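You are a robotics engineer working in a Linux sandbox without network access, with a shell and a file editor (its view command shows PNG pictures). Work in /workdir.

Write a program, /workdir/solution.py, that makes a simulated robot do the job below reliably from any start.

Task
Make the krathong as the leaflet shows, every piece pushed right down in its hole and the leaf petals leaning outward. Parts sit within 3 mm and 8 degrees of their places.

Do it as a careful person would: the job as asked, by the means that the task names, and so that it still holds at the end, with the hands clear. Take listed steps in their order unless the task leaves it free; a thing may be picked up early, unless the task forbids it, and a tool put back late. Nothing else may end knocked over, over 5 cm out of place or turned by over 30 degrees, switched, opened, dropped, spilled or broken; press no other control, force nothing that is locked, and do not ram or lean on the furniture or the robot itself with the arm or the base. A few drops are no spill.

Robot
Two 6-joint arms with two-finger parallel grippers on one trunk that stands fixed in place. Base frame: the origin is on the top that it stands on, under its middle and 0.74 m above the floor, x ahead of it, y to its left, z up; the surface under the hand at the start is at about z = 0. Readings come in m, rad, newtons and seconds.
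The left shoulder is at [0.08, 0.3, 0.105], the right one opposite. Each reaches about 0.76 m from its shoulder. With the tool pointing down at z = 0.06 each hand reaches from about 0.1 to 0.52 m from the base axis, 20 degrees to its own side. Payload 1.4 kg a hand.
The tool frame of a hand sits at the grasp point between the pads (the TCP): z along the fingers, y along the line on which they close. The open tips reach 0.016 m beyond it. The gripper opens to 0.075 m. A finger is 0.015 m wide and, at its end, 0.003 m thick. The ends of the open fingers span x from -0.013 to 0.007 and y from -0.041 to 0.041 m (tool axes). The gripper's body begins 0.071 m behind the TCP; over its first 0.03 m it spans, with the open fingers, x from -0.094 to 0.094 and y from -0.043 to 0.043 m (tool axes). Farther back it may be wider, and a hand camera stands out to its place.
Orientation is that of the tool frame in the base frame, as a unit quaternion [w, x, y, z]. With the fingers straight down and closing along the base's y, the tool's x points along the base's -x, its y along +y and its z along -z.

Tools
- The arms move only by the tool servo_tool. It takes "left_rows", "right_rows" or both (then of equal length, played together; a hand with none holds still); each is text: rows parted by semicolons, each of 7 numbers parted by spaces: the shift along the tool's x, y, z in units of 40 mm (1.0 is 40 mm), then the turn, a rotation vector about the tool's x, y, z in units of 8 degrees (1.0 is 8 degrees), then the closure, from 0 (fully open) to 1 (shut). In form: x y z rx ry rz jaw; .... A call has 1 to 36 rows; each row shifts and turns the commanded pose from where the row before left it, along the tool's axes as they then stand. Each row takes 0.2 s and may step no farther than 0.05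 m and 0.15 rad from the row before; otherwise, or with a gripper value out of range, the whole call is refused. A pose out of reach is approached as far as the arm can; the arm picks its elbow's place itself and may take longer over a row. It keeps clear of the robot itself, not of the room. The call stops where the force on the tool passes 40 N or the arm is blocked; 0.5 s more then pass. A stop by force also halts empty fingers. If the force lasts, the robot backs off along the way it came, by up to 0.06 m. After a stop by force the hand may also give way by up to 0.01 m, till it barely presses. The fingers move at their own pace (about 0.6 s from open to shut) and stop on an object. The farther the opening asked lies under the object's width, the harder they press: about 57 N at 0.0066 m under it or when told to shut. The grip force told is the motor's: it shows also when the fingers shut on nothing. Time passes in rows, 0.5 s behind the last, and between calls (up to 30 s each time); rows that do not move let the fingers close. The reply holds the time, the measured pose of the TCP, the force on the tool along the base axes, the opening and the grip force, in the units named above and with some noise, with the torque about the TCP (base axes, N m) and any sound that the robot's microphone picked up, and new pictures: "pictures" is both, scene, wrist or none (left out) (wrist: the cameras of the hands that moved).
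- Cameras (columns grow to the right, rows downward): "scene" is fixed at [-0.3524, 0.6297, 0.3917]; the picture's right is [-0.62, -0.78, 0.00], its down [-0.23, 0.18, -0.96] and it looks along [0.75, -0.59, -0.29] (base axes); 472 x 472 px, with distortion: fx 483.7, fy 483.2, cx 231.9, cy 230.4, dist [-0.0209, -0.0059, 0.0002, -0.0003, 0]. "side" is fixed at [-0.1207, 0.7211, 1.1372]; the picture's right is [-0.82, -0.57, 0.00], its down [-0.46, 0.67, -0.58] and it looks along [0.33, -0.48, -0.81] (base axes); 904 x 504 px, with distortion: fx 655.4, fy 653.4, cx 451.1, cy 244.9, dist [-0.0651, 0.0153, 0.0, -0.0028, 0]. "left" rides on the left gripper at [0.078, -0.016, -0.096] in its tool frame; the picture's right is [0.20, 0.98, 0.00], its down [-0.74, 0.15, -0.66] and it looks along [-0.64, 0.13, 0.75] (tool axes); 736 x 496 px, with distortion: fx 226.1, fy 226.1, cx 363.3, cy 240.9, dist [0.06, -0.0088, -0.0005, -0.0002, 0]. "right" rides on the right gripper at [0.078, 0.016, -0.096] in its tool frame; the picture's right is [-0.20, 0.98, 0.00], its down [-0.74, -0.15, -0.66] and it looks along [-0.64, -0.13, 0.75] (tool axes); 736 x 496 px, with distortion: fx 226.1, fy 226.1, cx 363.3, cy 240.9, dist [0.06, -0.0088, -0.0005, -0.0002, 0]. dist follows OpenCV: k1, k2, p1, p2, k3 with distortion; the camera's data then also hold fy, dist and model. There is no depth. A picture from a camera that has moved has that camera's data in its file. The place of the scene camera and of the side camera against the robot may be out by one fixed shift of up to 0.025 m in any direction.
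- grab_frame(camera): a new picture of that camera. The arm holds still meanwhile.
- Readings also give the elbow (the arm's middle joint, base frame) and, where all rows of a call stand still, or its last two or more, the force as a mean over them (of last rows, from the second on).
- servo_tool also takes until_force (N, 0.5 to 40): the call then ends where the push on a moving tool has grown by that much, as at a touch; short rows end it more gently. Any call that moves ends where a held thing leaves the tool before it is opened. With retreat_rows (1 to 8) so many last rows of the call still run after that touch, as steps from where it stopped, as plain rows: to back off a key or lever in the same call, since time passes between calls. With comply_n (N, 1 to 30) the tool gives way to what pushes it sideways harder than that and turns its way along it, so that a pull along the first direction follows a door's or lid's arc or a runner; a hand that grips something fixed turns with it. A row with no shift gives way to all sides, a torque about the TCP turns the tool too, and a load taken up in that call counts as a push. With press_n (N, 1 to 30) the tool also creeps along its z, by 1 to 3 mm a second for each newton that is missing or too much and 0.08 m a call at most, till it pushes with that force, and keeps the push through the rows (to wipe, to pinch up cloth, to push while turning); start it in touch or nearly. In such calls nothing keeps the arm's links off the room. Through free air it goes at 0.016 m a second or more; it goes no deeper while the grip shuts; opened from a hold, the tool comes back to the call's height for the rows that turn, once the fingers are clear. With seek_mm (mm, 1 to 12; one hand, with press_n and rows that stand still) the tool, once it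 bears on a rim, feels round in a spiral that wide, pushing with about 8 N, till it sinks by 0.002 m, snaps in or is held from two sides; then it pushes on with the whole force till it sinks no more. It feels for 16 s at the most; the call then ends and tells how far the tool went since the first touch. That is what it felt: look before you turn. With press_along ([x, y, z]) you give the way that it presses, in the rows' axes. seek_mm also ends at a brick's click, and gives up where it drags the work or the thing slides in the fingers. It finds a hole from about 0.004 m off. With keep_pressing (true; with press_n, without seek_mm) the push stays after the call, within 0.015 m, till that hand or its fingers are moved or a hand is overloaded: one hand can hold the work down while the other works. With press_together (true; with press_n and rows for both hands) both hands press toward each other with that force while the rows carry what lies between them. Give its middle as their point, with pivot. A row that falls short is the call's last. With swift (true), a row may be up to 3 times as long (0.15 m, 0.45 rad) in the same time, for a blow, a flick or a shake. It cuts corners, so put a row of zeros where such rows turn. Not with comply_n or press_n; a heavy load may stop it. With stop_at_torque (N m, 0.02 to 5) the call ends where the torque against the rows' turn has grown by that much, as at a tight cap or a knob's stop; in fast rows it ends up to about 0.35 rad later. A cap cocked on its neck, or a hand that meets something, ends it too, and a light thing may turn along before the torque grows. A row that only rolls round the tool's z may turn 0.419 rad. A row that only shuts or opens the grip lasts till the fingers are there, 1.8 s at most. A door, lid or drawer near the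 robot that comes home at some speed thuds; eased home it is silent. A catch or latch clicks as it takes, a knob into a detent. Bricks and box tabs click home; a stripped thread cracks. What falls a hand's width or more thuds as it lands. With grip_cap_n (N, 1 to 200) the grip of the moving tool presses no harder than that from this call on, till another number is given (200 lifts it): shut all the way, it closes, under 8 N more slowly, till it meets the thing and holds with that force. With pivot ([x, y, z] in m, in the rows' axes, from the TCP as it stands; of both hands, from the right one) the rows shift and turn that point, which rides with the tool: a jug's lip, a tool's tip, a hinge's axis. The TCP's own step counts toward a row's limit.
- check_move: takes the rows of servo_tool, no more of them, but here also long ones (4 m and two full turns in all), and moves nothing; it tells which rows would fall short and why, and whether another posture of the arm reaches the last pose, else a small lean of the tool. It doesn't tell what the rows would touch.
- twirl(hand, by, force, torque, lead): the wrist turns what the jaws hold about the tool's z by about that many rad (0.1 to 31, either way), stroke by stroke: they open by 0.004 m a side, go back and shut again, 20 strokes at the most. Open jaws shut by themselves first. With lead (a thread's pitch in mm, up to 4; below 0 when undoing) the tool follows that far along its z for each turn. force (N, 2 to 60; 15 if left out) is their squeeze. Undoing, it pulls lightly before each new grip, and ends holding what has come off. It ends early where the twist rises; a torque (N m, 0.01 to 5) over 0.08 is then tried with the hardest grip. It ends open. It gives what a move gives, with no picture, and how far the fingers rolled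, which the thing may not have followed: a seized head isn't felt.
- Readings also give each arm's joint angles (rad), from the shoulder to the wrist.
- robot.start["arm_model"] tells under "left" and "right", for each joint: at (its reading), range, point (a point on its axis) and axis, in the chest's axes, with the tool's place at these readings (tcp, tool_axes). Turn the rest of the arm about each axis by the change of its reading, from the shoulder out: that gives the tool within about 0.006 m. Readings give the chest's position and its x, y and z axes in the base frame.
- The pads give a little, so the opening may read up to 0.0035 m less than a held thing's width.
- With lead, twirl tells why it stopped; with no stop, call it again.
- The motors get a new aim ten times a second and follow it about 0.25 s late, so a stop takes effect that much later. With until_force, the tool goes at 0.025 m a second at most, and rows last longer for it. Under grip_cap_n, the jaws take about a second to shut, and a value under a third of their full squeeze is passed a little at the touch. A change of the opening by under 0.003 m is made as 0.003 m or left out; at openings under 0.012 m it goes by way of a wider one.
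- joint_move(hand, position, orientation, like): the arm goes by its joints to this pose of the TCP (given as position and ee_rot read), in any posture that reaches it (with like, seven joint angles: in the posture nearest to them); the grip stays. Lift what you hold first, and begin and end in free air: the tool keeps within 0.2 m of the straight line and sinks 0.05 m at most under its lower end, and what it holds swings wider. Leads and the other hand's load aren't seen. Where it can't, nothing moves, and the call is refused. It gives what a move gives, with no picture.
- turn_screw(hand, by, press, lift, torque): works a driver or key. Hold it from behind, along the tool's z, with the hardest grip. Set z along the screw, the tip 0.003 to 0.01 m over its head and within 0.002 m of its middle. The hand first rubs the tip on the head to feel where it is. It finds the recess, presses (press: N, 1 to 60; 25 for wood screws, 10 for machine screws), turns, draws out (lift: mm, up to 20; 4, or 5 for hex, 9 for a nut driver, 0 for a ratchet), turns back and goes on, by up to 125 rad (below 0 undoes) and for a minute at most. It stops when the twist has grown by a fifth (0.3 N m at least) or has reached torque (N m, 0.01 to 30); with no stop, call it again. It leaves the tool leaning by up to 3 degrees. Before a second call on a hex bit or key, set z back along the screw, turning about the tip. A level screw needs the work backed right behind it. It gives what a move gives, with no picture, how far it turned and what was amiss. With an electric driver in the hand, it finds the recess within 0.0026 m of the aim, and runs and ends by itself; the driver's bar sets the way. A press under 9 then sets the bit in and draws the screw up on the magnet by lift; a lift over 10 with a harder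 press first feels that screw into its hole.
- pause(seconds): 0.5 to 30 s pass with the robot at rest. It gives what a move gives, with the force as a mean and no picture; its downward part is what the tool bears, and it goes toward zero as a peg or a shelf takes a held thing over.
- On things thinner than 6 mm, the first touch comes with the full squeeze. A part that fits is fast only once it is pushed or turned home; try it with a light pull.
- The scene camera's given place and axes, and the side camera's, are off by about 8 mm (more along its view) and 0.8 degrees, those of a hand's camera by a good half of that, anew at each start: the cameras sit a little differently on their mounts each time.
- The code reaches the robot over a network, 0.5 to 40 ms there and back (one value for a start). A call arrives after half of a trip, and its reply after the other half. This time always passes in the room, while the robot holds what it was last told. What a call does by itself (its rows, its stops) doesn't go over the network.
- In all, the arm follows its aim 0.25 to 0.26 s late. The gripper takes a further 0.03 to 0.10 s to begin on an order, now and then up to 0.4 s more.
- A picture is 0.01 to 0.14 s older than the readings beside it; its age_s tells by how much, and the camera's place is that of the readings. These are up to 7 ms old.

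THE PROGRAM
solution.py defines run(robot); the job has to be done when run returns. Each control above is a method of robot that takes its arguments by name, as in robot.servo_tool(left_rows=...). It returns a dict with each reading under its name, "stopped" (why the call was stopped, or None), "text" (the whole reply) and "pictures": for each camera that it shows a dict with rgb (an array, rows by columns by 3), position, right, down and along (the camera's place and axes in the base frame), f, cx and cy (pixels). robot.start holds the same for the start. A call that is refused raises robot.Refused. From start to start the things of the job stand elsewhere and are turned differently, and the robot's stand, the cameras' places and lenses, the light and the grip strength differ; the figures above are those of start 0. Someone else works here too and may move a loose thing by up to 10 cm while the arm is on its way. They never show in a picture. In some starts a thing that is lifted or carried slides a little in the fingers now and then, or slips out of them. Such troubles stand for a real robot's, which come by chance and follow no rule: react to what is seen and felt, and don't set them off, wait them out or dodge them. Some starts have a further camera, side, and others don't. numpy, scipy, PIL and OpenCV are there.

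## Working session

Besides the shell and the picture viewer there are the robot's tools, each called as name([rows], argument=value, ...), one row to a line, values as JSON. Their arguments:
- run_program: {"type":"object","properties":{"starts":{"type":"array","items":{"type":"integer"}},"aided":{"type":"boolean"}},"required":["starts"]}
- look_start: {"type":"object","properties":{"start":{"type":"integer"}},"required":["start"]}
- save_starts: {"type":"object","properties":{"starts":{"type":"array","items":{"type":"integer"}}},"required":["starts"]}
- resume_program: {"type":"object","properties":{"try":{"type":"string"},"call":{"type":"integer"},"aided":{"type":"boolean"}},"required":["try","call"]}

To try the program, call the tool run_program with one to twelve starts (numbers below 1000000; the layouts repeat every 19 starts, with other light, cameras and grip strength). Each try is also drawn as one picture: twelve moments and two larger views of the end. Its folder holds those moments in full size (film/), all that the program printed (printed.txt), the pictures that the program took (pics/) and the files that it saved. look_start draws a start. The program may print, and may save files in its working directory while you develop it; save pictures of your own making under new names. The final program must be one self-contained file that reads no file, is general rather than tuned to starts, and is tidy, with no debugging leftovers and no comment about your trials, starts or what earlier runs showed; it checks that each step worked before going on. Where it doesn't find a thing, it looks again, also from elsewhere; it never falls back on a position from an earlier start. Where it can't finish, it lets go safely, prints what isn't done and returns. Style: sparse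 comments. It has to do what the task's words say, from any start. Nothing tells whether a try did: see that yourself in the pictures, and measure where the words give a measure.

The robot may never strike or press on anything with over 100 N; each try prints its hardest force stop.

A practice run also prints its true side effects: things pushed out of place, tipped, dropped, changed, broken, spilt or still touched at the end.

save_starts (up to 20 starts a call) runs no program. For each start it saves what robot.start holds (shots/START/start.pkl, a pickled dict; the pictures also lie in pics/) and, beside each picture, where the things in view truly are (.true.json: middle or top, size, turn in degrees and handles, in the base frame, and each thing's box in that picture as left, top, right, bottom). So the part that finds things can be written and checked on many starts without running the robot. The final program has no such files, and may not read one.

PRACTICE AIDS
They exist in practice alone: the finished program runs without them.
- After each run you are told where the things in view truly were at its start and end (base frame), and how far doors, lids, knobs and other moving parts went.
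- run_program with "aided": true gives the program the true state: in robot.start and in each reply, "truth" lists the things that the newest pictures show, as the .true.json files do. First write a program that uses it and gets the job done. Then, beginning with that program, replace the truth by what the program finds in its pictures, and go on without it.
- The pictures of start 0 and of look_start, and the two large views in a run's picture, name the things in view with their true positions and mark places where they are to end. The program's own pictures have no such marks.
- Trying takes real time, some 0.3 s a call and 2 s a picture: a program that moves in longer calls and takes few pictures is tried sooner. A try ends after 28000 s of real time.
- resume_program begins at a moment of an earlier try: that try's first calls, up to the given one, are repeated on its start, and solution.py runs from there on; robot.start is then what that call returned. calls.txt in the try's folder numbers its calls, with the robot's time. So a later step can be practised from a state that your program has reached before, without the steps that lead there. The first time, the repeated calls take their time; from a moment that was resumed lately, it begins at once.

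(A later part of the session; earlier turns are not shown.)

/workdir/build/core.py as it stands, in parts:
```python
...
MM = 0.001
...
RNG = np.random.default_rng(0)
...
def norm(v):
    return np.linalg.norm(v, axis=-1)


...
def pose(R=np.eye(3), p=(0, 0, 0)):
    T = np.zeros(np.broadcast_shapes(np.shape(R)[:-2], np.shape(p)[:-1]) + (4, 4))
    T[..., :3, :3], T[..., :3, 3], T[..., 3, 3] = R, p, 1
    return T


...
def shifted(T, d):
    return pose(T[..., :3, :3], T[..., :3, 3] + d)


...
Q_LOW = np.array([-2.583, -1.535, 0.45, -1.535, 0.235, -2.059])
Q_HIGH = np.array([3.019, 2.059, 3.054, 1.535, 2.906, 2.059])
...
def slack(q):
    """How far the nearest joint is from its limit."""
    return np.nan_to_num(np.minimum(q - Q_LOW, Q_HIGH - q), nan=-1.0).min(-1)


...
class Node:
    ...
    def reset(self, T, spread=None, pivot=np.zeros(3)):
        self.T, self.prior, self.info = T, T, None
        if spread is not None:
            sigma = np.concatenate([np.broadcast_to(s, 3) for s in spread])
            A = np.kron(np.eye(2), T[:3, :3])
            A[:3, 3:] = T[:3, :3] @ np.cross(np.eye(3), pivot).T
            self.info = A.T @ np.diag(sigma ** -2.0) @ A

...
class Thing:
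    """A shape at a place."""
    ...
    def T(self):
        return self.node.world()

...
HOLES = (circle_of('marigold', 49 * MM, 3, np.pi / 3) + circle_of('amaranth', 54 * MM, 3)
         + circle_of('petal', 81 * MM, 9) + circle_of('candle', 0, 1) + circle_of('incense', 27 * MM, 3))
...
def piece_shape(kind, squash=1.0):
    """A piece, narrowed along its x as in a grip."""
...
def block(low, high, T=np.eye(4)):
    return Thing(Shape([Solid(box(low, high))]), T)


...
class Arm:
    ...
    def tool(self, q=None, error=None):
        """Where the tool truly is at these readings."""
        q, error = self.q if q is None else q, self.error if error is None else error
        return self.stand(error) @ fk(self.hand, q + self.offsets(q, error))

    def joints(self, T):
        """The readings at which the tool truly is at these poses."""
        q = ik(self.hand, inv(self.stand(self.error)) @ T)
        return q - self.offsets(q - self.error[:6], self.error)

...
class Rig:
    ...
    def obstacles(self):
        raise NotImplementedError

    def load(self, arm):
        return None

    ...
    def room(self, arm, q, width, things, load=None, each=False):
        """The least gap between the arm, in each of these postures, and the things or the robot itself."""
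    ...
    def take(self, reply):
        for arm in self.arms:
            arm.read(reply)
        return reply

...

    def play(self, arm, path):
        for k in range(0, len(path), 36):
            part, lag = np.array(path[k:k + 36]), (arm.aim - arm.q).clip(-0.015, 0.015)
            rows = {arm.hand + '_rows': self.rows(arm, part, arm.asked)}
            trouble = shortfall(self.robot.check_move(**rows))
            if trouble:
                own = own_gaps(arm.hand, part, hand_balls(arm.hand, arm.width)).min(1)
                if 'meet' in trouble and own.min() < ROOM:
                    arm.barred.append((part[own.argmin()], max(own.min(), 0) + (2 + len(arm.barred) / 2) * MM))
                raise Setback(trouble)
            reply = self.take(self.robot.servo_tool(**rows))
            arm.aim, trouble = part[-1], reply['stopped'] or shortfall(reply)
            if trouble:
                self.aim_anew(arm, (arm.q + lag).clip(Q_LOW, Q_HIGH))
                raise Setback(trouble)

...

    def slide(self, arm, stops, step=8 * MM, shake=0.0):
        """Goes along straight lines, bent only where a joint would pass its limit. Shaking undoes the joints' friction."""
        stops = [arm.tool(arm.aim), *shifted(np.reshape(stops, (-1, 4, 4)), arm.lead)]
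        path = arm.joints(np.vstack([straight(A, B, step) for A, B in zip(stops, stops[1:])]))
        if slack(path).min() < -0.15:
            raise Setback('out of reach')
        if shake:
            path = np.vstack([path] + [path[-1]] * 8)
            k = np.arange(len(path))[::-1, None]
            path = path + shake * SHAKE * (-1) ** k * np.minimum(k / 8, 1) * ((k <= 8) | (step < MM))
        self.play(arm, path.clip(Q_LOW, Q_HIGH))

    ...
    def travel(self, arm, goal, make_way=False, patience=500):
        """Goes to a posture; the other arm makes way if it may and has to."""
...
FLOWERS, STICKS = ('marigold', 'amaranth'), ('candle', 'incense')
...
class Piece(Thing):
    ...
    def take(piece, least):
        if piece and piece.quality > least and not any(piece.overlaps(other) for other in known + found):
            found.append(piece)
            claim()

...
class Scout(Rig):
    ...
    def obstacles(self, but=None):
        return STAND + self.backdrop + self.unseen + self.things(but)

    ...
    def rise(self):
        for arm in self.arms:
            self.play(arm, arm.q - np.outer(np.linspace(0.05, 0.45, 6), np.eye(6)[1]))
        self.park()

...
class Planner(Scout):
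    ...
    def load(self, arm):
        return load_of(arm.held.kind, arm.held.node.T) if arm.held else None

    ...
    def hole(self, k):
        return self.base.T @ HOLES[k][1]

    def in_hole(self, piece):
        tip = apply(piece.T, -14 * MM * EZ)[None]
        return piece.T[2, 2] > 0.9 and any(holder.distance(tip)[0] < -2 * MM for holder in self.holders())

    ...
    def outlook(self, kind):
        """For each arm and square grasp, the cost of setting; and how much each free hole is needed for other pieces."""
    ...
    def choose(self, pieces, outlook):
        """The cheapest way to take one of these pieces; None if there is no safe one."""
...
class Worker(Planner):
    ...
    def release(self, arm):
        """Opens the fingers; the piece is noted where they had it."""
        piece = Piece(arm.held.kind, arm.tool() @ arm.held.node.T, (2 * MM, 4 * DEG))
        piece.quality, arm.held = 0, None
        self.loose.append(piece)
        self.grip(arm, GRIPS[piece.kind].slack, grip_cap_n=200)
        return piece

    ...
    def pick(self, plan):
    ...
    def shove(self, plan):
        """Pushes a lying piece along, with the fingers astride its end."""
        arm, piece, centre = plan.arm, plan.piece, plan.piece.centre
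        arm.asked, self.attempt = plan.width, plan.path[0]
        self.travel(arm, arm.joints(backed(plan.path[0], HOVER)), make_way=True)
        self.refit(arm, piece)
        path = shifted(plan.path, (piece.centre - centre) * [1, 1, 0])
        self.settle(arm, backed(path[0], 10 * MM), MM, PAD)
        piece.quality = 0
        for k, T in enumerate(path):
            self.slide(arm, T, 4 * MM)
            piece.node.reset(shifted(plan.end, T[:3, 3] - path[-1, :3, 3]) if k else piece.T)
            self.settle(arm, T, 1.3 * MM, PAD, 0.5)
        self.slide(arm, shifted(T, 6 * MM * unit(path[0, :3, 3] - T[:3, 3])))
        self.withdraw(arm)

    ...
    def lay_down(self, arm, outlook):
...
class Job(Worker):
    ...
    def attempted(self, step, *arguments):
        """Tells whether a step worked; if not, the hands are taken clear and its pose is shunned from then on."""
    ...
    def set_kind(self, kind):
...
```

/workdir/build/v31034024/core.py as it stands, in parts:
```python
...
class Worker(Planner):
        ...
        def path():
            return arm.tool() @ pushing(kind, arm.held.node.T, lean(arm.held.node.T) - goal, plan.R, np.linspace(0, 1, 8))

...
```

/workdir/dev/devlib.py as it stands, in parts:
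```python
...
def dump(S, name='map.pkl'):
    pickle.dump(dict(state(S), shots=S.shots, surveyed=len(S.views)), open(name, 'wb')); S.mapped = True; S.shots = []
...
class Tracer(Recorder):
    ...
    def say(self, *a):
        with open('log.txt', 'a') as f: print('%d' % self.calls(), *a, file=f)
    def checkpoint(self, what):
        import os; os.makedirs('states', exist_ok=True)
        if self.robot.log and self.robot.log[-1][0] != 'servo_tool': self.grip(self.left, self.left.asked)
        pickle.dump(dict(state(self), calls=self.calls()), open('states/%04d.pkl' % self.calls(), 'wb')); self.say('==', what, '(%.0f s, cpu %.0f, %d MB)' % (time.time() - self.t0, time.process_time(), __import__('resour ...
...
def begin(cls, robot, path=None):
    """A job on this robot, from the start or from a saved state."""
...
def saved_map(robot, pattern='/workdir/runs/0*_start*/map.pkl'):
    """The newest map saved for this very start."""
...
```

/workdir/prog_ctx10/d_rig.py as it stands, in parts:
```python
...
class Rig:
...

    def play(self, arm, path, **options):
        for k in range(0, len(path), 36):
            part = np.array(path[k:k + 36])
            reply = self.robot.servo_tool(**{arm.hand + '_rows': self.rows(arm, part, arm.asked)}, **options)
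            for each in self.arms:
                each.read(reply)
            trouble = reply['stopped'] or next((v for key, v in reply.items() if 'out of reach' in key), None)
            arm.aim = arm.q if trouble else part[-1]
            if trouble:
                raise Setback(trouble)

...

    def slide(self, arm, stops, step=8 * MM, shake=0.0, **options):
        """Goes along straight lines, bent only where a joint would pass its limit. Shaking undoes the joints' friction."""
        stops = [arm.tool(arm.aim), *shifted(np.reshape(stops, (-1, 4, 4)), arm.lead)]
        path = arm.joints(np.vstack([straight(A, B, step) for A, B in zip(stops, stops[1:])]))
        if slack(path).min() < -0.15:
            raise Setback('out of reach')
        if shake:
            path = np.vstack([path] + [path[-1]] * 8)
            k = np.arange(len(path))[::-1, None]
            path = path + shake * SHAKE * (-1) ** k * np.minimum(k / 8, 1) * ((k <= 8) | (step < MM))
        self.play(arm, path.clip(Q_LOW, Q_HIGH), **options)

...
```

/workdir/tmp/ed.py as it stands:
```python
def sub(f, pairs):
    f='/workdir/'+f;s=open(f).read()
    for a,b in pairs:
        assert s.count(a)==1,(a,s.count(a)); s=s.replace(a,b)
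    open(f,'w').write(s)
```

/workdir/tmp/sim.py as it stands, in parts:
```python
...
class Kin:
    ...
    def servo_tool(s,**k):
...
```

View /workdir/tmp/m.png

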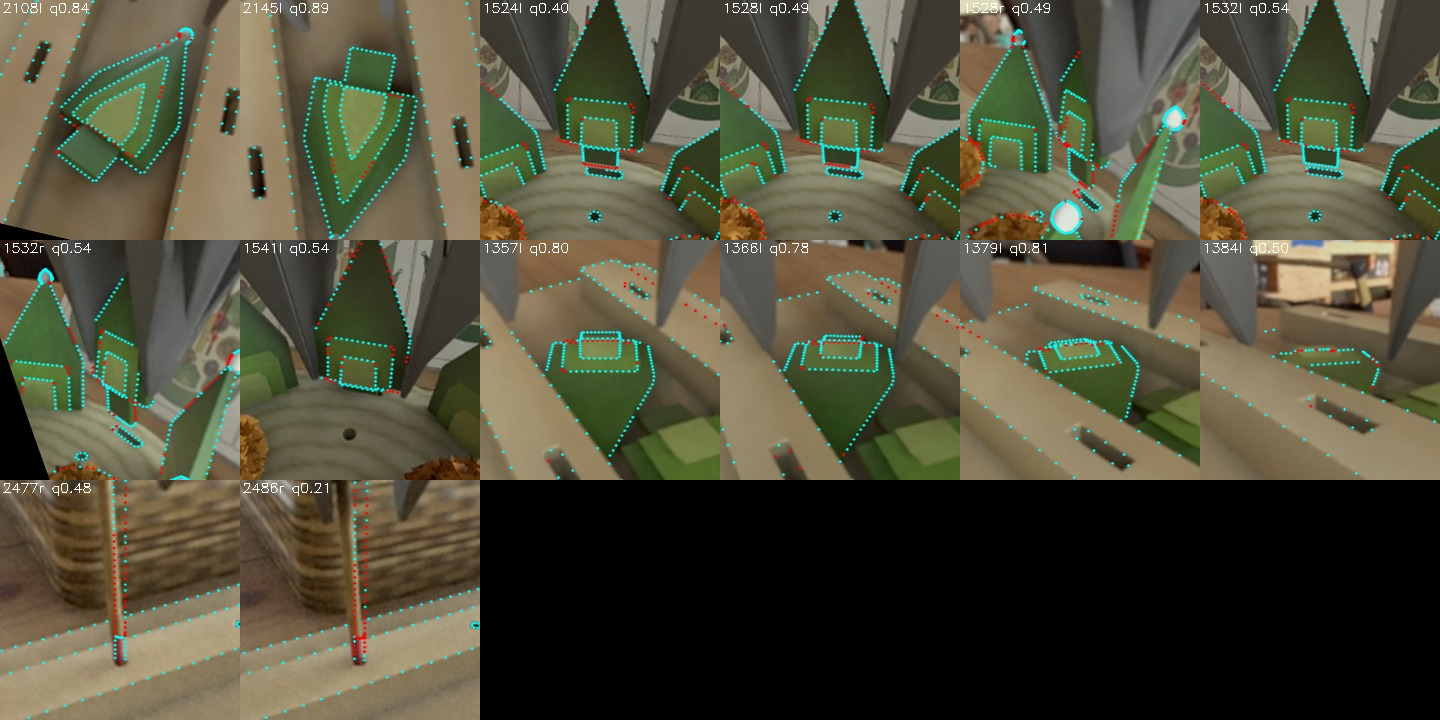

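```bash
cd /workdir && sed -n 115,174p prog/a_kin.py; cat prog/g_scout.py | sed -n 95,241p
```

```text
    n = max(1, int(round(norm(b - a) / step)))
    return a + (b - a) * ((np.arange(n) + 0.5) / n)[:, None]


# ---------------------------------------------------------------- kinematics

Q_LOW = np.array([-2.583, -1.535, 0.45, -1.535, 0.235, -2.059])
Q_HIGH = np.array([3.019, 2.059, 3.054, 1.535, 2.906, 2.059])
UPPER, FORE, FORE_UP, WRIST, HAND, CRANK = 0.264, 0.245, 0.06, 0.074, 0.1664, 0.044
SHOULDER_R, SHOULDER_Z = 0.02, 0.105
TOOL_AT_REST = np.array([[0, 0, 1.0], [0, 1, 0], [-1, 0, 0]])


def foot(hand):
    return np.array([0.06, 0.3 * SIDE[hand], 0.0])


def chain(hand, q):
    """The tool's pose, and the places of shoulder, elbow, the forearm's two ends and the wrist."""
    s = SIDE[hand]
    R1 = turn(EZ, -s * q[..., 0])
    R3 = R1 @ turn(EY, q[..., 1] + q[..., 2] - np.pi / 2)
    R4 = R3 @ turn(EY, q[..., 3])
    R6 = R4 @ turn(EZ, s * (q[..., 4] - np.pi / 2)) @ turn(EX, -s * q[..., 5])
    shoulder = foot(hand) + R1 @ [SHOULDER_R, 0, SHOULDER_Z]
    elbow = shoulder + R1 @ turn(EY, q[..., 1]) @ [0, 0, UPPER]
    end = elbow + R3 @ [FORE, 0, FORE_UP]
    wrist = end + R4 @ [WRIST, 0, 0]
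    tool = pose(R6 @ TOOL_AT_REST, wrist + R6 @ [HAND, 0, -CRANK])
    return tool, np.stack([shoulder, elbow, elbow + R3 @ [FORE_UP, 0, FORE_UP], end, wrist], -2)


def fk(hand, q):
    return chain(hand, q)[0]


def ik(hand, T):
    """Joint angles for tool poses; NaN where they are out of reach."""
    s = SIDE[hand]
    x, z = T[..., :3, 0], T[..., :3, 2]
    w = T[..., :3, 3] - CRANK * x - HAND * z - foot(hand)
    az = heading(w)
    c, n = np.cos(az), np.sin(az)
    pitch = np.arctan2(-z[..., 2], z[..., 0] * c + z[..., 1] * n)
    yaw = np.arcsin(np.clip(z[..., 1] * c - z[..., 0] * n, -1, 1))
    r = norm(w[..., :2]) - SHOULDER_R - WRIST * np.cos(pitch)
    h = w[..., 2] - SHOULDER_Z + WRIST * np.sin(pitch)
    fore, d = np.hypot(FORE, FORE_UP), np.hypot(r, h)
    with np.errstate(invalid='ignore'):
        q2 = np.arctan2(r, h) - np.arccos((UPPER ** 2 + d ** 2 - fore ** 2) / (2 * UPPER * d))
        q3 = np.arccos((d ** 2 - UPPER ** 2 - fore ** 2) / (2 * UPPER * fore)) + np.arctan2(FORE_UP, FORE)
    up = polar(az, np.pi / 2 - pitch)
    q6 = -s * np.arctan2((x * np.cross(up, z)).sum(-1), -(x * up).sum(-1))
    return np.stack([-s * az, q2, q3, wrap(pitch - (q2 + q3 - np.pi / 2)), np.pi / 2 + s * yaw, q6], -1)


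def slack(q):
    """How far the nearest joint is from its limit."""
    return np.nan_to_num(np.minimum(q - Q_LOW, Q_HIGH - q), nan=-1.0).min(-1)

        def sharpness(rays):
            return np.minimum(distance[0] * 1.2 / norm(rays), 1) ** 1.5

        views = []
        for _ in range(count + 3):
            q = self.viewpoints(arm, points, distance, (35, 90)) if len(views) < count else []
            if not len(q):
                break
            eyes = (arm.tool(q) @ arm.mount())[:, :3, 3]
            rays = points - eyes[:, None]
            worth = self.in_sight(arm, q, points) * sharpness(rays)
            for thing in hiding:
                worth *= [~thing.crossed(eye, points) for eye in eyes]
            for view in [*earlier, *views]:
                old = points - view.eye()
                alike = np.exp(-(norm(unit(rays) - unit(old)) / 0.4) ** 2)
                worth *= 1 - view.sees(points) * sharpness(old) * (0.4 + 0.55 * alike)
            try:
                self.travel(arm, q[np.argmax(worth.sum(1))])
            except Setback:
                continue
            views.append(self.look(arm, self.carried()))
        return views

    def field(self, step, heights=(0.02, 0.021)):
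        """Points over the table where pieces may be."""
        edge = self.racks[1].T[1, 3] - BOARD[1] - 0.12 if self.racks else -0.72
        P = lattice((-0.03, edge, heights[0]), (0.58, 0.66, heights[1]), step)
        for thing in STAND + self.backdrop if self.racks else STAND:
            P = P[thing.distance(P * [1, 1, 0] + 5 * MM * EZ) > 0]
        return P[np.min([norm(P - foot(hand)) for hand in SIDE], 0) < 0.57]

    def sweep(self, arm, count, earlier=()):
        P = self.field(0.04)
        P = P[(P[:, 1] * SIDE[arm.hand] > -0.04) & (np.abs(norm(P - foot(arm.hand)) - 0.3) < 0.25) & (P[:, 0] > 0.04)]
        views = self.survey(arm, P, count, (0.24, 0.34), earlier)
        self.travel(arm, PARK, make_way=True)
        return views

    def find_racks(self, views):
        racks = [locate_rack([view for view in views if view.arm is arm], arm.hand) for arm in self.arms]
        if None in racks:
            return False
        self.racks = racks
        edge = apply(racks[0].T, racks[0].shape.points)[:, 1].max()
        basket = block((BOARD[0] + 8 * MM, -0.25, 0), (0.45, BOARD[1], 0.15), racks[1].T)
        far = min(rack.T[0, 3] for rack in racks) + BOARD[0]
        self.backdrop = [post(edge + 0.12), basket, locate_leaflet(views) or block((far, -0.3, 0), (0.9, 0.4, 0.33))]
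        return True

    def pin(self, holders, play):
        """Sets what is known before a fit: holders are about where they were, and seated pieces in their holes."""
        for holder in holders:
            holder.node.reset(holder.T, play)
        for k, piece in self.seated.items():
            last = piece.node.T
            piece.node.reset(HOLES[k][1], (0.5 * MM, 2 * DEG))
            piece.node.T = last
        return [*holders, *(self.seated.values() if self.base in holders else ())]

    def align(self, views, reaches=(5, 3, 2, 1.5)):
        """Fits the pictures' poses and the holders' to each other."""
        return fit(views, self.pin(self.holders(), HOLDER_PLAY), self.things(), reaches)

    def gone(self, matches, holder):
        """Whether the pictures show that the base or a rack is not where the map has it."""
        parts = [agreement(matches, holder, ['dark', 'light'])]
        parts += [agreement(matches, piece, ['green', 'yellow']) for piece in self.seated.values() if holder is self.base]
        shares, counts = np.transpose(parts)
        return counts.sum() > 40 and shares @ counts < (0.2 + 0.1 * (np.arange(len(counts)) > 0)) @ counts

    def trace_base(self, views):
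        """Finds the base anew, by its free holes and the tints of the pieces in it."""
        step, centre, yaw = 2 * MM, self.base.T[:3, 3], heading(self.base.T[:, 0])
        grid = level_grid(centre, 0.22, step)
        spots = np.vstack([dark_spots(view, centre, 0.22)[:, :3] for view in views] + [-EZ])
        free = np.exp(-(cKDTree(spots).query(grid)[0] / (4 * MM)) ** 2)
        tints = votes(views, grid.reshape(-1, 3) + 14 * MM * EZ, list(MAIN_TINT.values())).T.reshape((-1,) + free.shape)
        filled = dict(zip(MAIN_TINT, ndimage.gaussian_filter(tints, (0, 3, 3))))
        best = -np.inf, None
        for bend in DEG * np.arange(-180, 180, 2):
            R = turn(EZ, yaw + bend)
            score = sum(np.roll(filled[kind] if k in self.seated else free, -np.int32(np.rint(R @ T[:3, 3] / step))[:2], (0, 1))
                        for k, (kind, T) in enumerate(HOLES)) - 0.15 * abs(bend)
            if score.max() > best[0]:
                best = score.max(), pose(R, grid.reshape(-1, 3)[score.argmax()] * [1, 1, 0] + BASE_TOP * EZ)
        self.base.node.reset(best[1])

    def missing(self, kind):
        known = list(self.seated.values()) + [arm.held for arm in self.arms if arm.held] + self.loose
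        return COUNTS[kind] - sum(piece.kind == kind and piece.sure for piece in known)

    def update(self, views, P):
        """Fits the map's pieces among the points to the pictures, and looks there for those that are missing."""
        tree = cKDTree(P)
        for piece in sorted(self.loose, key=lambda piece: -piece.quality):
            showing = best_views(views, piece.centre, 9, self.holders())
            if len(showing) > 1 and tree.query(piece.centre)[0] < 0.015:
                self.loose.remove(piece)
                piece = fitted(showing, piece.kind, piece.T, self.things(), piece.upright)
                self.loose += [piece] * piece.sure
        for kind in COUNTS:
            if self.missing(kind):
                self.loose += find_pieces(views, kind, self.missing(kind), P, self.things())
                doubtful = sorted((piece for piece in self.loose if piece.kind == kind and not piece.sure),
                                  key=lambda piece: -piece.quality)
                self.loose = [piece for piece in self.loose if piece not in doubtful[self.missing(kind):]]

    def look_closer(self, spot, radius=0.06, count=4):
        """Takes new pictures of a place from near by, and maps it anew."""
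        points = spot + ring(0.5 * radius, 0.01, 6)
        views = []
        for arm in sorted(self.arms, key=lambda arm: norm(foot(arm.hand) - spot)):
            if len(views) < 3:
                views += self.survey(arm, points, count, (0.1 + radius, 0.18 + radius), views, self.holders())
        if len(views) > 1:
            self.align(views)
            P = self.field((4 * MM, 4 * MM, 6 * MM), (4 * MM, 0.08))
            self.update(views, P[norm((P - spot)[:, :2]) < radius])

    def search(self, views):
        self.align(views, (8, 4, 2, 1.5))
        self.update(views, self.field((5 * MM, 5 * MM, 6 * MM), (4 * MM, 0.07)))
        self.unseen = []
        for piece in list(self.loose):
            if piece in self.loose and not piece.sure:
                self.look_closer(piece.centre)

    def look_around(self):
        self.rise()
        for arm in self.arms:
            self.study_base(arm)
            self.views += self.sweep(arm, 5)
        for _ in range(3):
            found = self.find_racks(self.views)
            for arm in self.arms:
                self.views += self.sweep(arm, 4, self.views)
            if found:
                break
        else:
            raise Setback('the racks were not found')
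        for _ in range(2):
            seen = (sighting(view, holder, holder.T) for view in self.views for holder in self.holders())
            self.sightings = [each for each in seen if each]
            self.recalibrate()
        self.find_racks(self.views)
        self.search(self.views)
```

```bash
cd /workdir && cat prog/f_find.py; sed -n 1,94p prog/g_scout.py
```

```text
# ---------------------------------------------------------------- finding the pieces

MAIN_TINT = {'petal': 'green', 'marigold': 'orange', 'amaranth': 'purple', 'candle': 'yellow', 'incense': 'red'}
FLOWERS, STICKS = ('marigold', 'amaranth'), ('candle', 'incense')
SURE = {'petal': 0.62, 'marigold': 0.55, 'amaranth': 0.55, 'candle': 0.55, 'incense': 0.42}
# Points just outside a petal's outline.
PETAL_RIM = MM * mirrored([(5, 0, -21), (15, 0, -10), (20, 0, -6), (28, 0, 2), (28, 2, 15), (28, 3, 28), (21, 8, 42), (14, 13, 55)])


class Piece(Thing):
    def __init__(self, kind, T, spread=(6 * MM, 12 * DEG)):
        super().__init__(piece_shape(kind), T, spread)
        self.kind, self.quality, self.upright = kind, 1.0, False

    @property
    def centre(self):
        return apply(self.T, self.shape.hull.centre)

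    @property
    def sure(self):
        return bool(self.quality > SURE[self.kind])

    def overlaps(self, other):
        inner = apply(self.T, probes(self.kind)[0])
        return isinstance(other, Piece) and (norm(self.centre - other.centre) < 9 * MM
                                             or (other.distance(inner) < 0).mean() > 0.4)


def votes(views, P, tints, partly=0.0):
    """The share of the pictures in which each point shows each tint; another piece's tint counts partly."""
    table = np.array([[1.0 if name == tint else partly * (name in MAIN_TINT.values()) for tint in tints] for name in TINTS])
    total, count = np.zeros((len(P), len(tints))), np.full((len(P), 1), 0.4)
    for view in views:
        seen = view.tint_at(P)
        weight = ((seen != TINTS.index('hidden')) * np.minimum(0.3 / norm(P - view.eye()), 1) ** 3)[:, None]
        total += weight * table[seen]
        count += weight
    return total / count


def best_views(views, point, count, things=()):
    """The nearest pictures that show the point."""
    around = point + 0.015 * np.eye(4, 3)
    ranked = sorted((norm(view.eye() - point), k) for k, view in enumerate(views) if view.sees(around, things).sum() > 2)
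    return [views[k] for n, (far, k) in enumerate(ranked[:count]) if n < 3 or far < 1.7 * ranked[0][0]]


@functools.lru_cache(None)
def probes(kind):
    """Points just inside a piece's parts, with their tints and weights."""
    points, tints, weights = [], [], []
    for solid in piece_shape(kind).solids:
        if solid.colour in TINTS:
            inner = solid.points.mean(0) + (solid.points - solid.points.mean(0)) * (0.8 if solid.radius > 6 * MM else 0.3)
            if kind in STICKS:
                inner = along(solid.points[:, 2].min().clip(0) * EZ, solid.points[:, 2].max() * EZ, 2 * MM)
            chosen = [inner.mean(0)]
            for _ in range(int(solid.radius / (3 * MM))):
                chosen.append(inner[cdist(inner, chosen).min(1).argmax()])
            points += chosen
            tints += [solid.colour] * len(chosen)
            weights += [len(chosen) ** -0.6] * len(chosen)
    return np.array(points), tints, np.array(weights) / sum(weights)


def clearance(P, things):
    """How far points are from the table and the things."""
    return gaps(P, 0.0, things)


def ground_under(spot, things):
    column = spot * [1, 1, 0] + np.arange(100, -1, -1)[:, None] * 0.5 * MM * EZ
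    return column[np.argmax(clearance(column, things) <= 0)]


def likely_poses(views, kind, spot, known, count=5):
    """Poses round the spot at which the piece rests on something, and its parts show their tints in the pictures."""
    points, tints, weights = probes(kind)
    names, main = sorted(set(tints)), points[np.array(tints) == MAIN_TINT[kind]].mean(0)
    corners = piece_shape(kind).points[::1 if kind == 'petal' else 3]
    step, cells = 2.2 * MM, int((min(norm(corners - main).max(), 0.06) + 0.018) / (2.2 * MM))
    grid = spot + step * np.moveaxis(np.mgrid[-cells:cells + 1, -cells:cells + 1, -cells:cells + 1], 0, -1)
    free, field = clearance(grid, known), np.zeros(grid.shape[:3] + (len(names),), np.float32)
    field[free > -2 * MM] = votes(views, grid[free > -2 * MM], names, 0.5)
    field = ndimage.gaussian_filter(field, (0.6, 0.6, 0.6, 0))
    which = [names.index(tint) for tint in tints]

    def cell(T, P):
        return tuple(np.moveaxis(np.rint((apply(T, P) - spot) / step).astype(int).clip(-cells, cells) + cells, -1, 0))

    def merit(T):
        lowest = free[cell(T, corners)].min(-1)
        spill = field[(*cell(T, PETAL_RIM), names.index('green'))].mean(-1) if kind == 'petal' else 0
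        return field[(*cell(T, points), which)] @ weights - 0.6 * spill - 25 * (np.abs(lowest) - 2.5 * MM).clip(0, 0.01)

    n = 24000 if kind == 'petal' else 6000
    R = (turn(EZ, RNG.uniform(-np.pi, np.pi, n)) @ turn(EX, RNG.normal(np.pi / 2, 0.6, n))
         @ turn(EZ, np.pi * RNG.integers(2, size=n) + RNG.normal(0, 0.6, n)))
    T = pose(R, RNG.normal(spot, 8 * MM, (n, 3)) - R @ main)
    if kind == 'petal':
        bud, odds = points[tints.index('white')], field[..., names.index('white')].ravel().astype(float) ** 8 + 1e-12
        T[::2, :3, 3] = grid.reshape(-1, 3)[RNG.choice(len(odds), n // 2, p=odds / odds.sum())] - R[::2] @ bud
    T = T[norm(apply(T, main) - spot) < 0.03]
    for keep, scale in ((400, 1), (300, 0.7), (200, 0.5), (150, 0.4), (100, 0.3), (100, 0.2), (100, 0.15)):
        T = T[np.argsort(-merit(T))[:keep]]
        moves = RNG.normal(size=(len(T), 16, 6)) * np.repeat([3 * MM, 12 * DEG], 3) * scale
        moves[:, 0] = 0
        pivots = pose(p=points[RNG.integers(len(points), size=(len(T), 16))])
        T = T[:, None] @ pivots @ twist(moves) @ inv(pivots)
        T = T[np.arange(len(T)), merit(T).argmax(1)]
    chosen = []
    for each in T[np.argsort(-merit(T))]:
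        if merit(each) > 0.25 and all(differ(kind, each, other) for other in chosen):
            chosen.append(each)
    return chosen[:count]


def differ(kind, A, B):
    far, wide = gap(A, B)
    return far > 8 * MM or (wide if kind == 'petal' else norm(A[:3, 2] - B[:3, 2])) > 0.45


def turned_over(T):
    """The pose of a petal that has the same outline but shows its other face."""
    return T @ pose(turn(unit([0, 0.24, 1]), np.pi))


def quality(matches, piece):
    """How well a piece's parts and marks lie on the edges: each colour counts by the root of its length."""
    parts = np.array([agreement(matches, piece, [colour]) for colour in np.unique(piece.shape.colours)])
    return parts[:, 0] @ np.sqrt(parts[:, 1]) / (np.sqrt(parts[:, 1]).sum() + 1)


def evidence(matches, piece, doubt):
    """What speaks for a piece's pose; parts that it puts out of sight add nothing."""
    colours = np.unique(piece.shape.colours)
    parts = np.array([agreement(matches, piece, [colour]) for colour in colours])
    return (parts[:, 0] - 0.3 - doubt) @ (parts[:, 1] * np.where(np.isin(colours, BLOSSOMS), 0.3, 1))


def fitted(views, kind, T, others, upright=False):
    """A piece moved from T onto the pictures' edges. Its quality is less where it lacks its tint, floats or sinks."""
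    piece = Piece(kind, T, ((4 * MM, 4 * MM, 0.5 * MM), (DEG, DEG, 4 * DEG)) if upright else (6 * MM, 12 * DEG))
    piece.quality = quality(fit(views, [piece], others, (5, 3, 2, 1.5), [view.node for view in views]), piece)
    piece.upright = upright
    if kind != 'incense':
        piece.quality -= max(0.4 - tint_share(views, piece), 0)
    if not upright:
        resting = piece.shape.solids[-1] if kind in FLOWERS else piece.shape
        sunk, floating = (clearance(apply(piece.T, part.points), others).min() for part in (piece.shape, resting))
        piece.quality -= 0.05 + 30 * (max(-sunk - 3 * MM, 0) + max(floating - 3 * MM, 0))
    return piece


def tint_share(views, piece):
    points, tints, _ = probes(piece.kind)
    tint = MAIN_TINT[piece.kind]
    return votes(views, apply(piece.T, points[np.array(tints) == tint]), [tint]).mean()


def piece_in(views, kind, hole, known):
    """The piece that stands in a hole, if there seems to be one."""
    views = best_views(views, hole[:3, 3] + 0.025 * EZ, 9, known)
    poses = [hole, hole @ pose(turn(EZ, np.pi))][:1 + (kind == 'petal')]
    tries = [fitted(views, kind, T, known, True) for T in poses
             if len(views) > 1 and (kind == 'incense' or tint_share(views, Piece(kind, T)) > 0.4)]
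    return max(tries, key=lambda piece: piece.quality, default=None)


def piece_at(views, kind, spot, known):
    """The piece that best explains what the pictures show at the spot."""
    views, tries = best_views(views, spot + 5 * MM * EZ, 9, [thing for thing in known if isinstance(thing, Holder)]), []
    if len(views) < 2:
        return None
    if kind in FLOWERS:
        ground = ground_under(spot, [thing for thing in known if isinstance(thing, Holder)])
        for R in (np.eye(3), turn(EX, np.pi)):
            tries.append(fitted(views, kind, pose(R, ground - (piece_shape(kind).points @ R[2]).min() * EZ), known, True))
            if tries[-1].quality > SURE[kind] + 0.15:
                return tries[-1]
    for T in likely_poses(views, kind, spot, known):
        tries.append(fitted(views, kind, T, known))
        if kind == 'petal':
            tries.append(fitted(views, kind, turned_over(tries[-1].T), known))
        if max(piece.quality for piece in tries) > SURE[kind] + 0.1:
            break
    return max(tries, key=lambda piece: piece.quality, default=None)


def find_pieces(views, kind, count, P, known):
    """Up to so many pieces of a kind that lie among the points and are not known yet; the clearest are taken first."""
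    found, tree = [], cKDTree(P)

    def claim():
        for view in views:
            view.claim([thing for thing in known + found if isinstance(thing, Piece)])

    def take(piece, least):
        if piece and piece.quality > least and not any(piece.overlaps(other) for other in known + found):
            found.append(piece)
            claim()

    claim()
    for rack in known:
        for name, T in rack.holes if isinstance(rack, Holder) else ():
            if name == kind and len(found) < count and tree.query((rack.T @ T)[:3, 3])[0] < 0.01:
                take(piece_in(views, kind, rack.T @ T, known + found), SURE[kind])
    if len(found) == count:
        return found
    P = P[votes(views, P, [MAIN_TINT[kind]])[:, 0] > 0.25]
    P = P[clearance(P, known) < 0.033]
    around, untried, doubtful = cKDTree(P).query_ball_point(P, 13 * MM), np.ones(len(P), bool), []
    for _ in range(3 * (count - len(found)) + 7):
        share = votes(views, P, [MAIN_TINT[kind]])[:, 0] * untried
        if len(found) == count or not (share > 0.3).any():
            break
        spot = P[np.argmax([(share[near] ** 4).sum() for near in around] * (share > 0.3))]
        piece = piece_at(views, kind, spot, known + found)
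        take(piece, SURE[kind])
        if piece in found:
            untried |= norm(P - piece.centre) < 0.06
        elif piece:
            doubtful.append(piece)
        untried &= norm(P - spot) > 20 * MM
    for piece in sorted(doubtful, key=lambda piece: -piece.quality):
        take(piece, 0.3 if len(found) < count else 1)
    return found


# ---------------------------------------------------------------- the map of the table

COUNTS = Counter(kind for kind, _ in HOLES)
HOLDER_PLAY = (2 * MM, 2 * MM, 0.3 * MM), (0.05 * DEG, 0.05 * DEG, 0.5 * DEG)


def post(y):
    return block((-0.5, y, 0), (0.9, 0.95, 1))


def lattice(low, high, step):
    return np.stack(np.meshgrid(*map(np.arange, low, high, np.broadcast_to(step, 3)), indexing='ij'), -1).reshape(-1, 3)


class Scout(Rig):
    """Looks the table over, and keeps a map of what is on it."""

    def __init__(self, robot):
        super().__init__(robot)
        self.base, self.racks, self.loose, self.seated = None, [], [], {}
        self.views, self.sightings = [], []
        # Where things may be before the cameras have shown them.
        self.backdrop = [post(0.47), block((0.47, -0.8, 0), (0.9, 0.7, 0.33))]
        self.unseen = [block((0.12, -0.8, 0), (0.7, 0.7, 0.15))]

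    def holders(self):
        return [self.base] * bool(self.base) + self.racks

    def things(self, but=None):
        return [thing for thing in self.holders() + list(self.seated.values()) + self.loose if thing is not but]

    def obstacles(self, but=None):
        return STAND + self.backdrop + self.unseen + self.things(but)

    def carried(self):
        return [Thing(arm.held.shape, arm.tool() @ arm.held.node.T) for arm in self.arms if arm.held]

    def park(self):
        for arm in self.arms:
            self.travel(arm, PARK, make_way=True)

    def rise(self):
        for arm in self.arms:
            self.play(arm, arm.q - np.outer(np.linspace(0.05, 0.45, 6), np.eye(6)[1]))
        self.park()

    def recalibrate(self):
        calibrate(self.arms, self.sightings)
        for view in self.views:
            view.renew()

    def balance(self, view, T):
        """Sets the camera's gains so that the base's top has its known colour."""
        P = apply(T, np.vstack([ring(r * MM, n=30) for r in range(12, 72, 5)]))
        view.arm.gains *= np.float32(BASE_COLOUR / np.median(view.colour(view.pixel(P[view.sees(P)])), 0))

    def study_base(self, arm, count=6):
        """Looks at the base from postures as unlike as can be, and learns the arm's errors from that."""
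        postures = []
        for attempt in range(count + 12):
            guess = self.base.T if self.base else pose(p=(0.3, -0.02, BASE_TOP))
            q = self.viewpoints(arm, guess[:3, 3], (0.22, 0.32) if postures else (0.3, 0.35),
                                (45 if postures else 62, 90))
            top = apply(guess, np.vstack([ring(0.09 if postures else 0.17), ring(0.05, n=10), ring(0.015, n=10)]))
            worth = self.in_sight(arm, q, top).mean(1) ** 4 * RNG.uniform(0.8, 1, len(q))
            if postures:
                worth *= cdist(q, postures, w=[2, 2, 2, 1, 1, 0.4]).min(1)
            try:
                self.travel(arm, q[np.argmax(worth)])
            except Setback:
                continue
            view = self.look(arm)
            self.views.append(view)
            T = locate_base(view, guess, 0.15 if postures else 0.27)
            if T is None:
                continue
            base = self.base or Holder(base_shape(), HOLES, pose(turn(EZ, heading(T[:, 0])), [*T[:2, 3], BASE_TOP]))
            seen = sighting(view, base, T)
            if seen:
                if not postures:
                    self.balance(view, T)
                self.base = base
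                postures.append(arm.q)
                self.sightings.append(seen)
                self.recalibrate()
            if len(postures) == count:
                return
        if len(postures) < 3:
            raise Setback('the base was not found')

    def survey(self, arm, points, count, distance, earlier=(), hiding=()):
        """Pictures that, with the earlier ones, show the points from several sides."""
```

```bash
cd /workdir/tmp && python - <<'E'
from ed import sub
sub('prog/a_kin.py',[('''    return np.nan_to_num(np.minimum(q - Q_LOW, Q_HIGH - q), nan=-1.0).min(-1)
''','''    return np.nan_to_num(np.minimum(q - Q_LOW, Q_HIGH - q), nan=-1.0).min(-1)


def limited(q):
    """Postures within the limits; where the elbow would stretch too far, the hand falls short but does not sink."""
    return (q + (Q_LOW[2] - q[..., 2:3]).clip(0) * [0, -0.5, 1, -0.5, 0, 0]).clip(Q_LOW, Q_HIGH)
''')])
sub('prog/d_rig.py',[("def play(self, arm, path):","def play(self, arm, path, **options):"),
("reply = self.take(self.robot.servo_tool(**rows))","reply = self.take(self.robot.servo_tool(**rows, **options))"),
("def slide(self, arm, stops, step=8 * MM, shake=0.0):","def slide(self, arm, stops, step=8 * MM, shake=0.0, **options):"),
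("self.play(arm, path.clip(Q_LOW, Q_HIGH))","self.play(arm, limited(path), **options)")])
sub('prog/i_work.py',[("            self.slide(arm, T, 4 * MM)\n            piece.node.reset(shifted(plan.end","            self.slide(arm, T, 4 * MM, until_force=14)\n            piece.node.reset(shifted(plan.end")])
E
cd .. && cat > dev/sticks.py <<'E'
from devlib import *
from core import *
class Dev(Tracer, Job):
    pass
def run(robot):
    S = begin(Dev, robot, saved_map(robot))
    try:
        S.unseen = [block((0.12, -0.8, 0), (0.7, 0.7, 0.15))]; S.rise(); S.unseen = []
        S.backdrop += [Thing(piece_shape(kind), S.hole(k)) for k, (kind, _) in enumerate(HOLES) if kind not in STICKS]
        for kind, how in (('incense', 'lay'), ('incense', 'drop'), ('candle', 'drop')):
            def step():
                O = S.outlook(kind); plan = S.choose([p for p in S.loose if p.kind == kind and S.in_hole(p)], O); S.pick(plan); arm = plan.arm
                if how == 'lay': return S.lay_down(arm, O)
                for _ in range(200):
                    at = RNG.uniform((.2, -.35, .17), (.42, -.1, .2)); T = pose(arm.tool()[:3, :3], at); q = arm.joints(T)
                    if slack(q) > .1 and norm((at - S.base.T[:3, 3])[:2]) > .15 and S.room(arm, q[None], arm.width, S.obstacles(), S.load(arm))[0] > .015: break
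                S.travel(arm, q); S.say('dropping', kind, at); S.release(arm)
            S.attempted(step)
        for kind in STICKS: S.set_kind(kind)
        S.attempted(S.inspect, sorted(S.seated)); print(sorted(S.seated))
    except Exception: traceback.print_exc()
    S.checkpoint('end'); pickle.dump(S.robot.log, open('calls.pkl', 'wb'))
E
./mk.sh dev/sticks.py
```

```text
v31161931
```

run_program(starts=[38,40,41,32])

```text
start 38: the program ran to its end; ended at 655 s after 426 calls; force stops 0; side effects: none; picture: runs/049_start38/film.png
truly, at the start (base frame, m): krathong base middle [0.363, 0.012, 0.02], turned -91.0 degrees; marigold flower middle [0.325, -0.245, 0.032], turned -85.0 degrees; marigold flower middle [0.27, -0.305, 0.035], turned -90.0 degrees; marigold flower middle [0.202, -0.343, 0.023], turned 17.0 degrees; globe amaranth flower middle [0.335, -0.129, 0.022], turned -157.0 degrees; globe amaranth flower middle [0.474, -0.338, 0.031], turned -66.0 degrees; globe amaranth flower middle [0.397, -0.434, 0.031], turned -14.0 degrees; folded leaf petal middle [0.141, 0.356, 0.004], turned 114.0 degrees; folded leaf petal middle [0.21, 0.261, 0.013], turned -178.0 degrees; folded leaf petal middle [0.216, 0.162, 0.016], turned -170.0 degrees; folded leaf petal middle [0.339, 0.382, 0.056], turned -87.0 degrees; folded leaf petal middle [0.343, 0.297, 0.056], turned -87.0 degrees; folded leaf petal middle [0.341, 0.155, 0.024], turned -12.0 degrees; folded leaf petal middle [0.424, 0.386, 0.056], turned -87.0 degrees; folded leaf petal middle [0.483, 0.322, 0.012], turned 141.0 degrees; folded leaf petal middle [0.38, 0.185, 0.016], turned -162.0 degrees
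truly, at the end (base frame, m): krathong base middle [0.363, 0.012, 0.02], turned -91.0 degrees; marigold flower middle [0.325, -0.245, 0.032], turned -85.0 degrees; marigold flower middle [0.27, -0.305, 0.035], turned -90.0 degrees; marigold flower middle [0.202, -0.343, 0.023], turned 17.0 degrees; globe amaranth flower middle [0.335, -0.129, 0.022], turned -157.0 degrees; globe amaranth flower middle [0.474, -0.338, 0.031], turned -66.0 degrees; globe amaranth flower middle [0.397, -0.434, 0.031], turned -14.0 degrees; folded leaf petal middle [0.141, 0.356, 0.004], turned 114.0 degrees; folded leaf petal middle [0.21, 0.261, 0.013], turned -178.0 degrees; folded leaf petal middle [0.216, 0.162, 0.016], turned -170.0 degrees; folded leaf petal middle [0.339, 0.382, 0.056], turned -87.0 degrees; folded leaf petal middle [0.343, 0.297, 0.056], turned -87.0 degrees; folded leaf petal middle [0.341, 0.155, 0.024], turned -12.0 degrees; folded leaf petal middle [0.424, 0.386, 0.056], turned -87.0 degrees; folded leaf petal middle [0.483, 0.322, 0.012], turned 141.0 degrees; folded leaf petal middle [0.38, 0.185, 0.016], turned -162.0 degrees
[15, 17, 18]

start 40: the program ran to its end; ended at 503 s after 337 calls; force stops 0; side effects: none; picture: runs/049_start40/film.png
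truly, at the start (base frame, m): krathong base middle [0.357, -0.113, 0.02], turned 82.0 degrees; marigold flower middle [0.472, -0.661, 0.019], turned 8.0 degrees; marigold flower middle [0.193, -0.48, 0.023], turned 39.0 degrees; marigold flower middle [0.183, -0.411, 0.023], turned -55.0 degrees; globe amaranth flower middle [0.343, -0.278, 0.031], turned 127.0 degrees; globe amaranth flower middle [0.288, -0.289, 0.031], turned -99.0 degrees; globe amaranth flower middle [0.318, -0.415, 0.031], turned 135.0 degrees; folded leaf petal middle [0.155, 0.261, 0.004], turned 23.0 degrees; folded leaf petal middle [0.18, 0.191, 0.006], turned -2.0 degrees; folded leaf petal middle [0.254, 0.04, 0.014], turned 120.0 degrees; folded leaf petal middle [0.3, 0.255, 0.027], turned 101.0 degrees; folded leaf petal middle [0.362, 0.195, 0.056], turned -90.0 degrees; folded leaf petal middle [0.386, 0.032, 0.012], turned -47.0 degrees; folded leaf petal middle [0.385, 0.269, 0.027], turned 92.0 degrees; folded leaf petal middle [0.447, 0.195, 0.056], turned -90.0 degrees; folded leaf petal middle [0.472, 0.07, 0.028], turned -98.0 degrees
truly, at the end (base frame, m): krathong base middle [0.357, -0.113, 0.02], turned 82.0 degrees; marigold flower middle [0.472, -0.661, 0.019], turned 8.0 degrees; marigold flower middle [0.193, -0.48, 0.023], turned 39.0 degrees; marigold flower middle [0.183, -0.411, 0.023], turned -55.0 degrees; globe amaranth flower middle [0.343, -0.278, 0.031], turned 127.0 degrees; globe amaranth flower middle [0.248, -0.273, 0.014], turned 169.0 degrees; globe amaranth flower middle [0.318, -0.415, 0.031], turned 135.0 degrees; folded leaf petal middle [0.155, 0.261, 0.004], turned 23.0 degrees; folded leaf petal middle [0.18, 0.191, 0.006], turned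 -2.0 degrees; folded leaf petal middle [0.254, 0.04, 0.014], turned 120.0 degrees; folded leaf petal middle [0.3, 0.255, 0.027], turned 101.0 degrees; folded leaf petal middle [0.362, 0.195, 0.056], turned -90.0 degrees; folded leaf petal middle [0.386, 0.032, 0.012], turned -47.0 degrees; folded leaf petal middle [0.385, 0.269, 0.027], turned 92.0 degrees; folded leaf petal middle [0.447, 0.195, 0.056], turned -90.0 degrees; folded leaf petal middle [0.472, 0.07, 0.028], turned -98.0 degrees
[15, 16, 17]

start 41: the program ran to its end; ended at 864 s after 649 calls; force stops 0; side effects: none; picture: runs/049_start41/film.png
truly, at the start (base frame, m): krathong base middle [0.232, -0.065, 0.02], turned 66.0 degrees; marigold flower middle [0.341, -0.334, 0.023], turned 54.0 degrees; marigold flower middle [0.177, -0.365, 0.028], turned -94.0 degrees; marigold flower middle [0.15, -0.437, 0.023], turned 73.0 degrees; globe amaranth flower middle [0.339, -0.233, 0.031], turned 174.0 degrees; globe amaranth flower middle [0.345, -0.485, 0.031], turned 32.0 degrees; globe amaranth flower middle [0.242, -0.293, 0.031], turned 170.0 degrees; folded leaf petal middle [0.131, 0.362, 0.004], turned 26.0 degrees; folded leaf petal middle [0.177, 0.234, 0.016], turned 159.0 degrees; folded leaf petal middle [0.195, 0.084, 0.012], turned 48.0 degrees; folded leaf petal middle [0.353, 0.291, 0.023], turned -151.0 degrees; folded leaf petal middle [0.25, 0.233, 0.027], turned 90.0 degrees; folded leaf petal middle [0.287, 0.059, 0.008], turned 161.0 degrees; folded leaf petal middle [0.332, 0.26, 0.028], turned 102.0 degrees; folded leaf petal middle [0.43, 0.237, 0.016], turned -10.0 degrees; folded leaf petal middle [0.421, 0.164, 0.026], turned -98.0 degrees
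truly, at the end (base frame, m): krathong base middle [0.232, -0.065, 0.02], turned 66.0 degrees; marigold flower middle [0.341, -0.334, 0.023], turned 54.0 degrees; marigold flower middle [0.177, -0.365, 0.028], turned -94.0 degrees; marigold flower middle [0.15, -0.437, 0.023], turned 73.0 degrees; globe amaranth flower middle [0.339, -0.233, 0.031], turned 174.0 degrees; globe amaranth flower middle [0.345, -0.485, 0.031], turned 32.0 degrees; globe amaranth flower middle [0.242, -0.293, 0.031], turned 170.0 degrees; folded leaf petal middle [0.131, 0.362, 0.004], turned 26.0 degrees; folded leaf petal middle [0.177, 0.234, 0.016], turned 159.0 degrees; folded leaf petal middle [0.195, 0.084, 0.012], turned 48.0 degrees; folded leaf petal middle [0.353, 0.291, 0.023], turned -151.0 degrees; folded leaf petal middle [0.25, 0.233, 0.027], turned 90.0 degrees; folded leaf petal middle [0.287, 0.059, 0.008], turned 161.0 degrees; folded leaf petal middle [0.332, 0.26, 0.028], turned 102.0 degrees; folded leaf petal middle [0.43, 0.237, 0.016], turned -10.0 degrees; folded leaf petal middle [0.421, 0.164, 0.026], turned -98.0 degrees
[15, 17, 18]

start 32: the program ran to its end; ended at 2275 s after 1768 calls; force stops 0; side effects: kr incense2 is still touched; picture: runs/049_start32/film.png
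truly, at the start (base frame, m): krathong base middle [0.339, -0.04, 0.02], turned -97.0 degrees; marigold flower middle [0.239, -0.201, 0.023], turned 77.0 degrees; marigold flower middle [0.191, -0.355, 0.032], turned 69.0 degrees; marigold flower middle [0.171, -0.444, 0.032], turned -141.0 degrees; globe amaranth flower middle [0.33, -0.244, 0.031], turned 78.0 degrees; globe amaranth flower middle [0.342, -0.324, 0.031], turned -107.0 degrees; globe amaranth flower middle [0.345, -0.402, 0.031], turned 149.0 degrees; folded leaf petal middle [0.246, 0.416, 0.008], turned -34.0 degrees; folded leaf petal middle [0.217, 0.235, 0.056], turned -92.0 degrees; folded leaf petal middle [0.216, 0.062, 0.004], turned -72.0 degrees; folded leaf petal middle [0.333, 0.275, 0.013], turned 148.0 degrees; folded leaf petal middle [0.337, 0.208, 0.013], turned 168.0 degrees; folded leaf petal middle [0.296, 0.071, 0.007], turned 98.0 degrees; folded leaf petal middle [0.437, 0.359, 0.013], turned 21.0 degrees; folded leaf petal middle [0.433, 0.228, 0.016], turned -105.0 degrees; folded leaf petal middle [0.438, 0.099, 0.01], turned -152.0 degrees
truly, at the end (base frame, m): krathong base middle [0.339, -0.04, 0.02], turned -97.0 degrees; marigold flower middle [0.239, -0.201, 0.023], turned 77.0 degrees; marigold flower middle [0.191, -0.355, 0.032], turned 69.0 degrees; marigold flower middle [0.171, -0.444, 0.032], turned -141.0 degrees; globe amaranth flower middle [0.33, -0.244, 0.031], turned 78.0 degrees; globe amaranth flower middle [0.342, -0.324, 0.031], turned -107.0 degrees; globe amaranth flower middle [0.345, -0.402, 0.031], turned 149.0 degrees; folded leaf petal middle [0.246, 0.416, 0.008], turned -34.0 degrees; folded leaf petal middle [0.221, 0.242, 0.062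], turned -91.0 degrees; folded leaf petal middle [0.216, 0.062, 0.004], turned -72.0 degrees; folded leaf petal middle [0.333, 0.275, 0.013], turned 147.0 degrees; folded leaf petal middle [0.337, 0.208, 0.013], turned 168.0 degrees; folded leaf petal middle [0.296, 0.071, 0.007], turned 98.0 degrees; folded leaf petal middle [0.459, 0.361, 0.004], turned 9.0 degrees; folded leaf petal middle [0.433, 0.228, 0.016], turned -105.0 degrees; folded leaf petal middle [0.438, 0.099, 0.01], turned -152.0 degrees
[15, 18]
```

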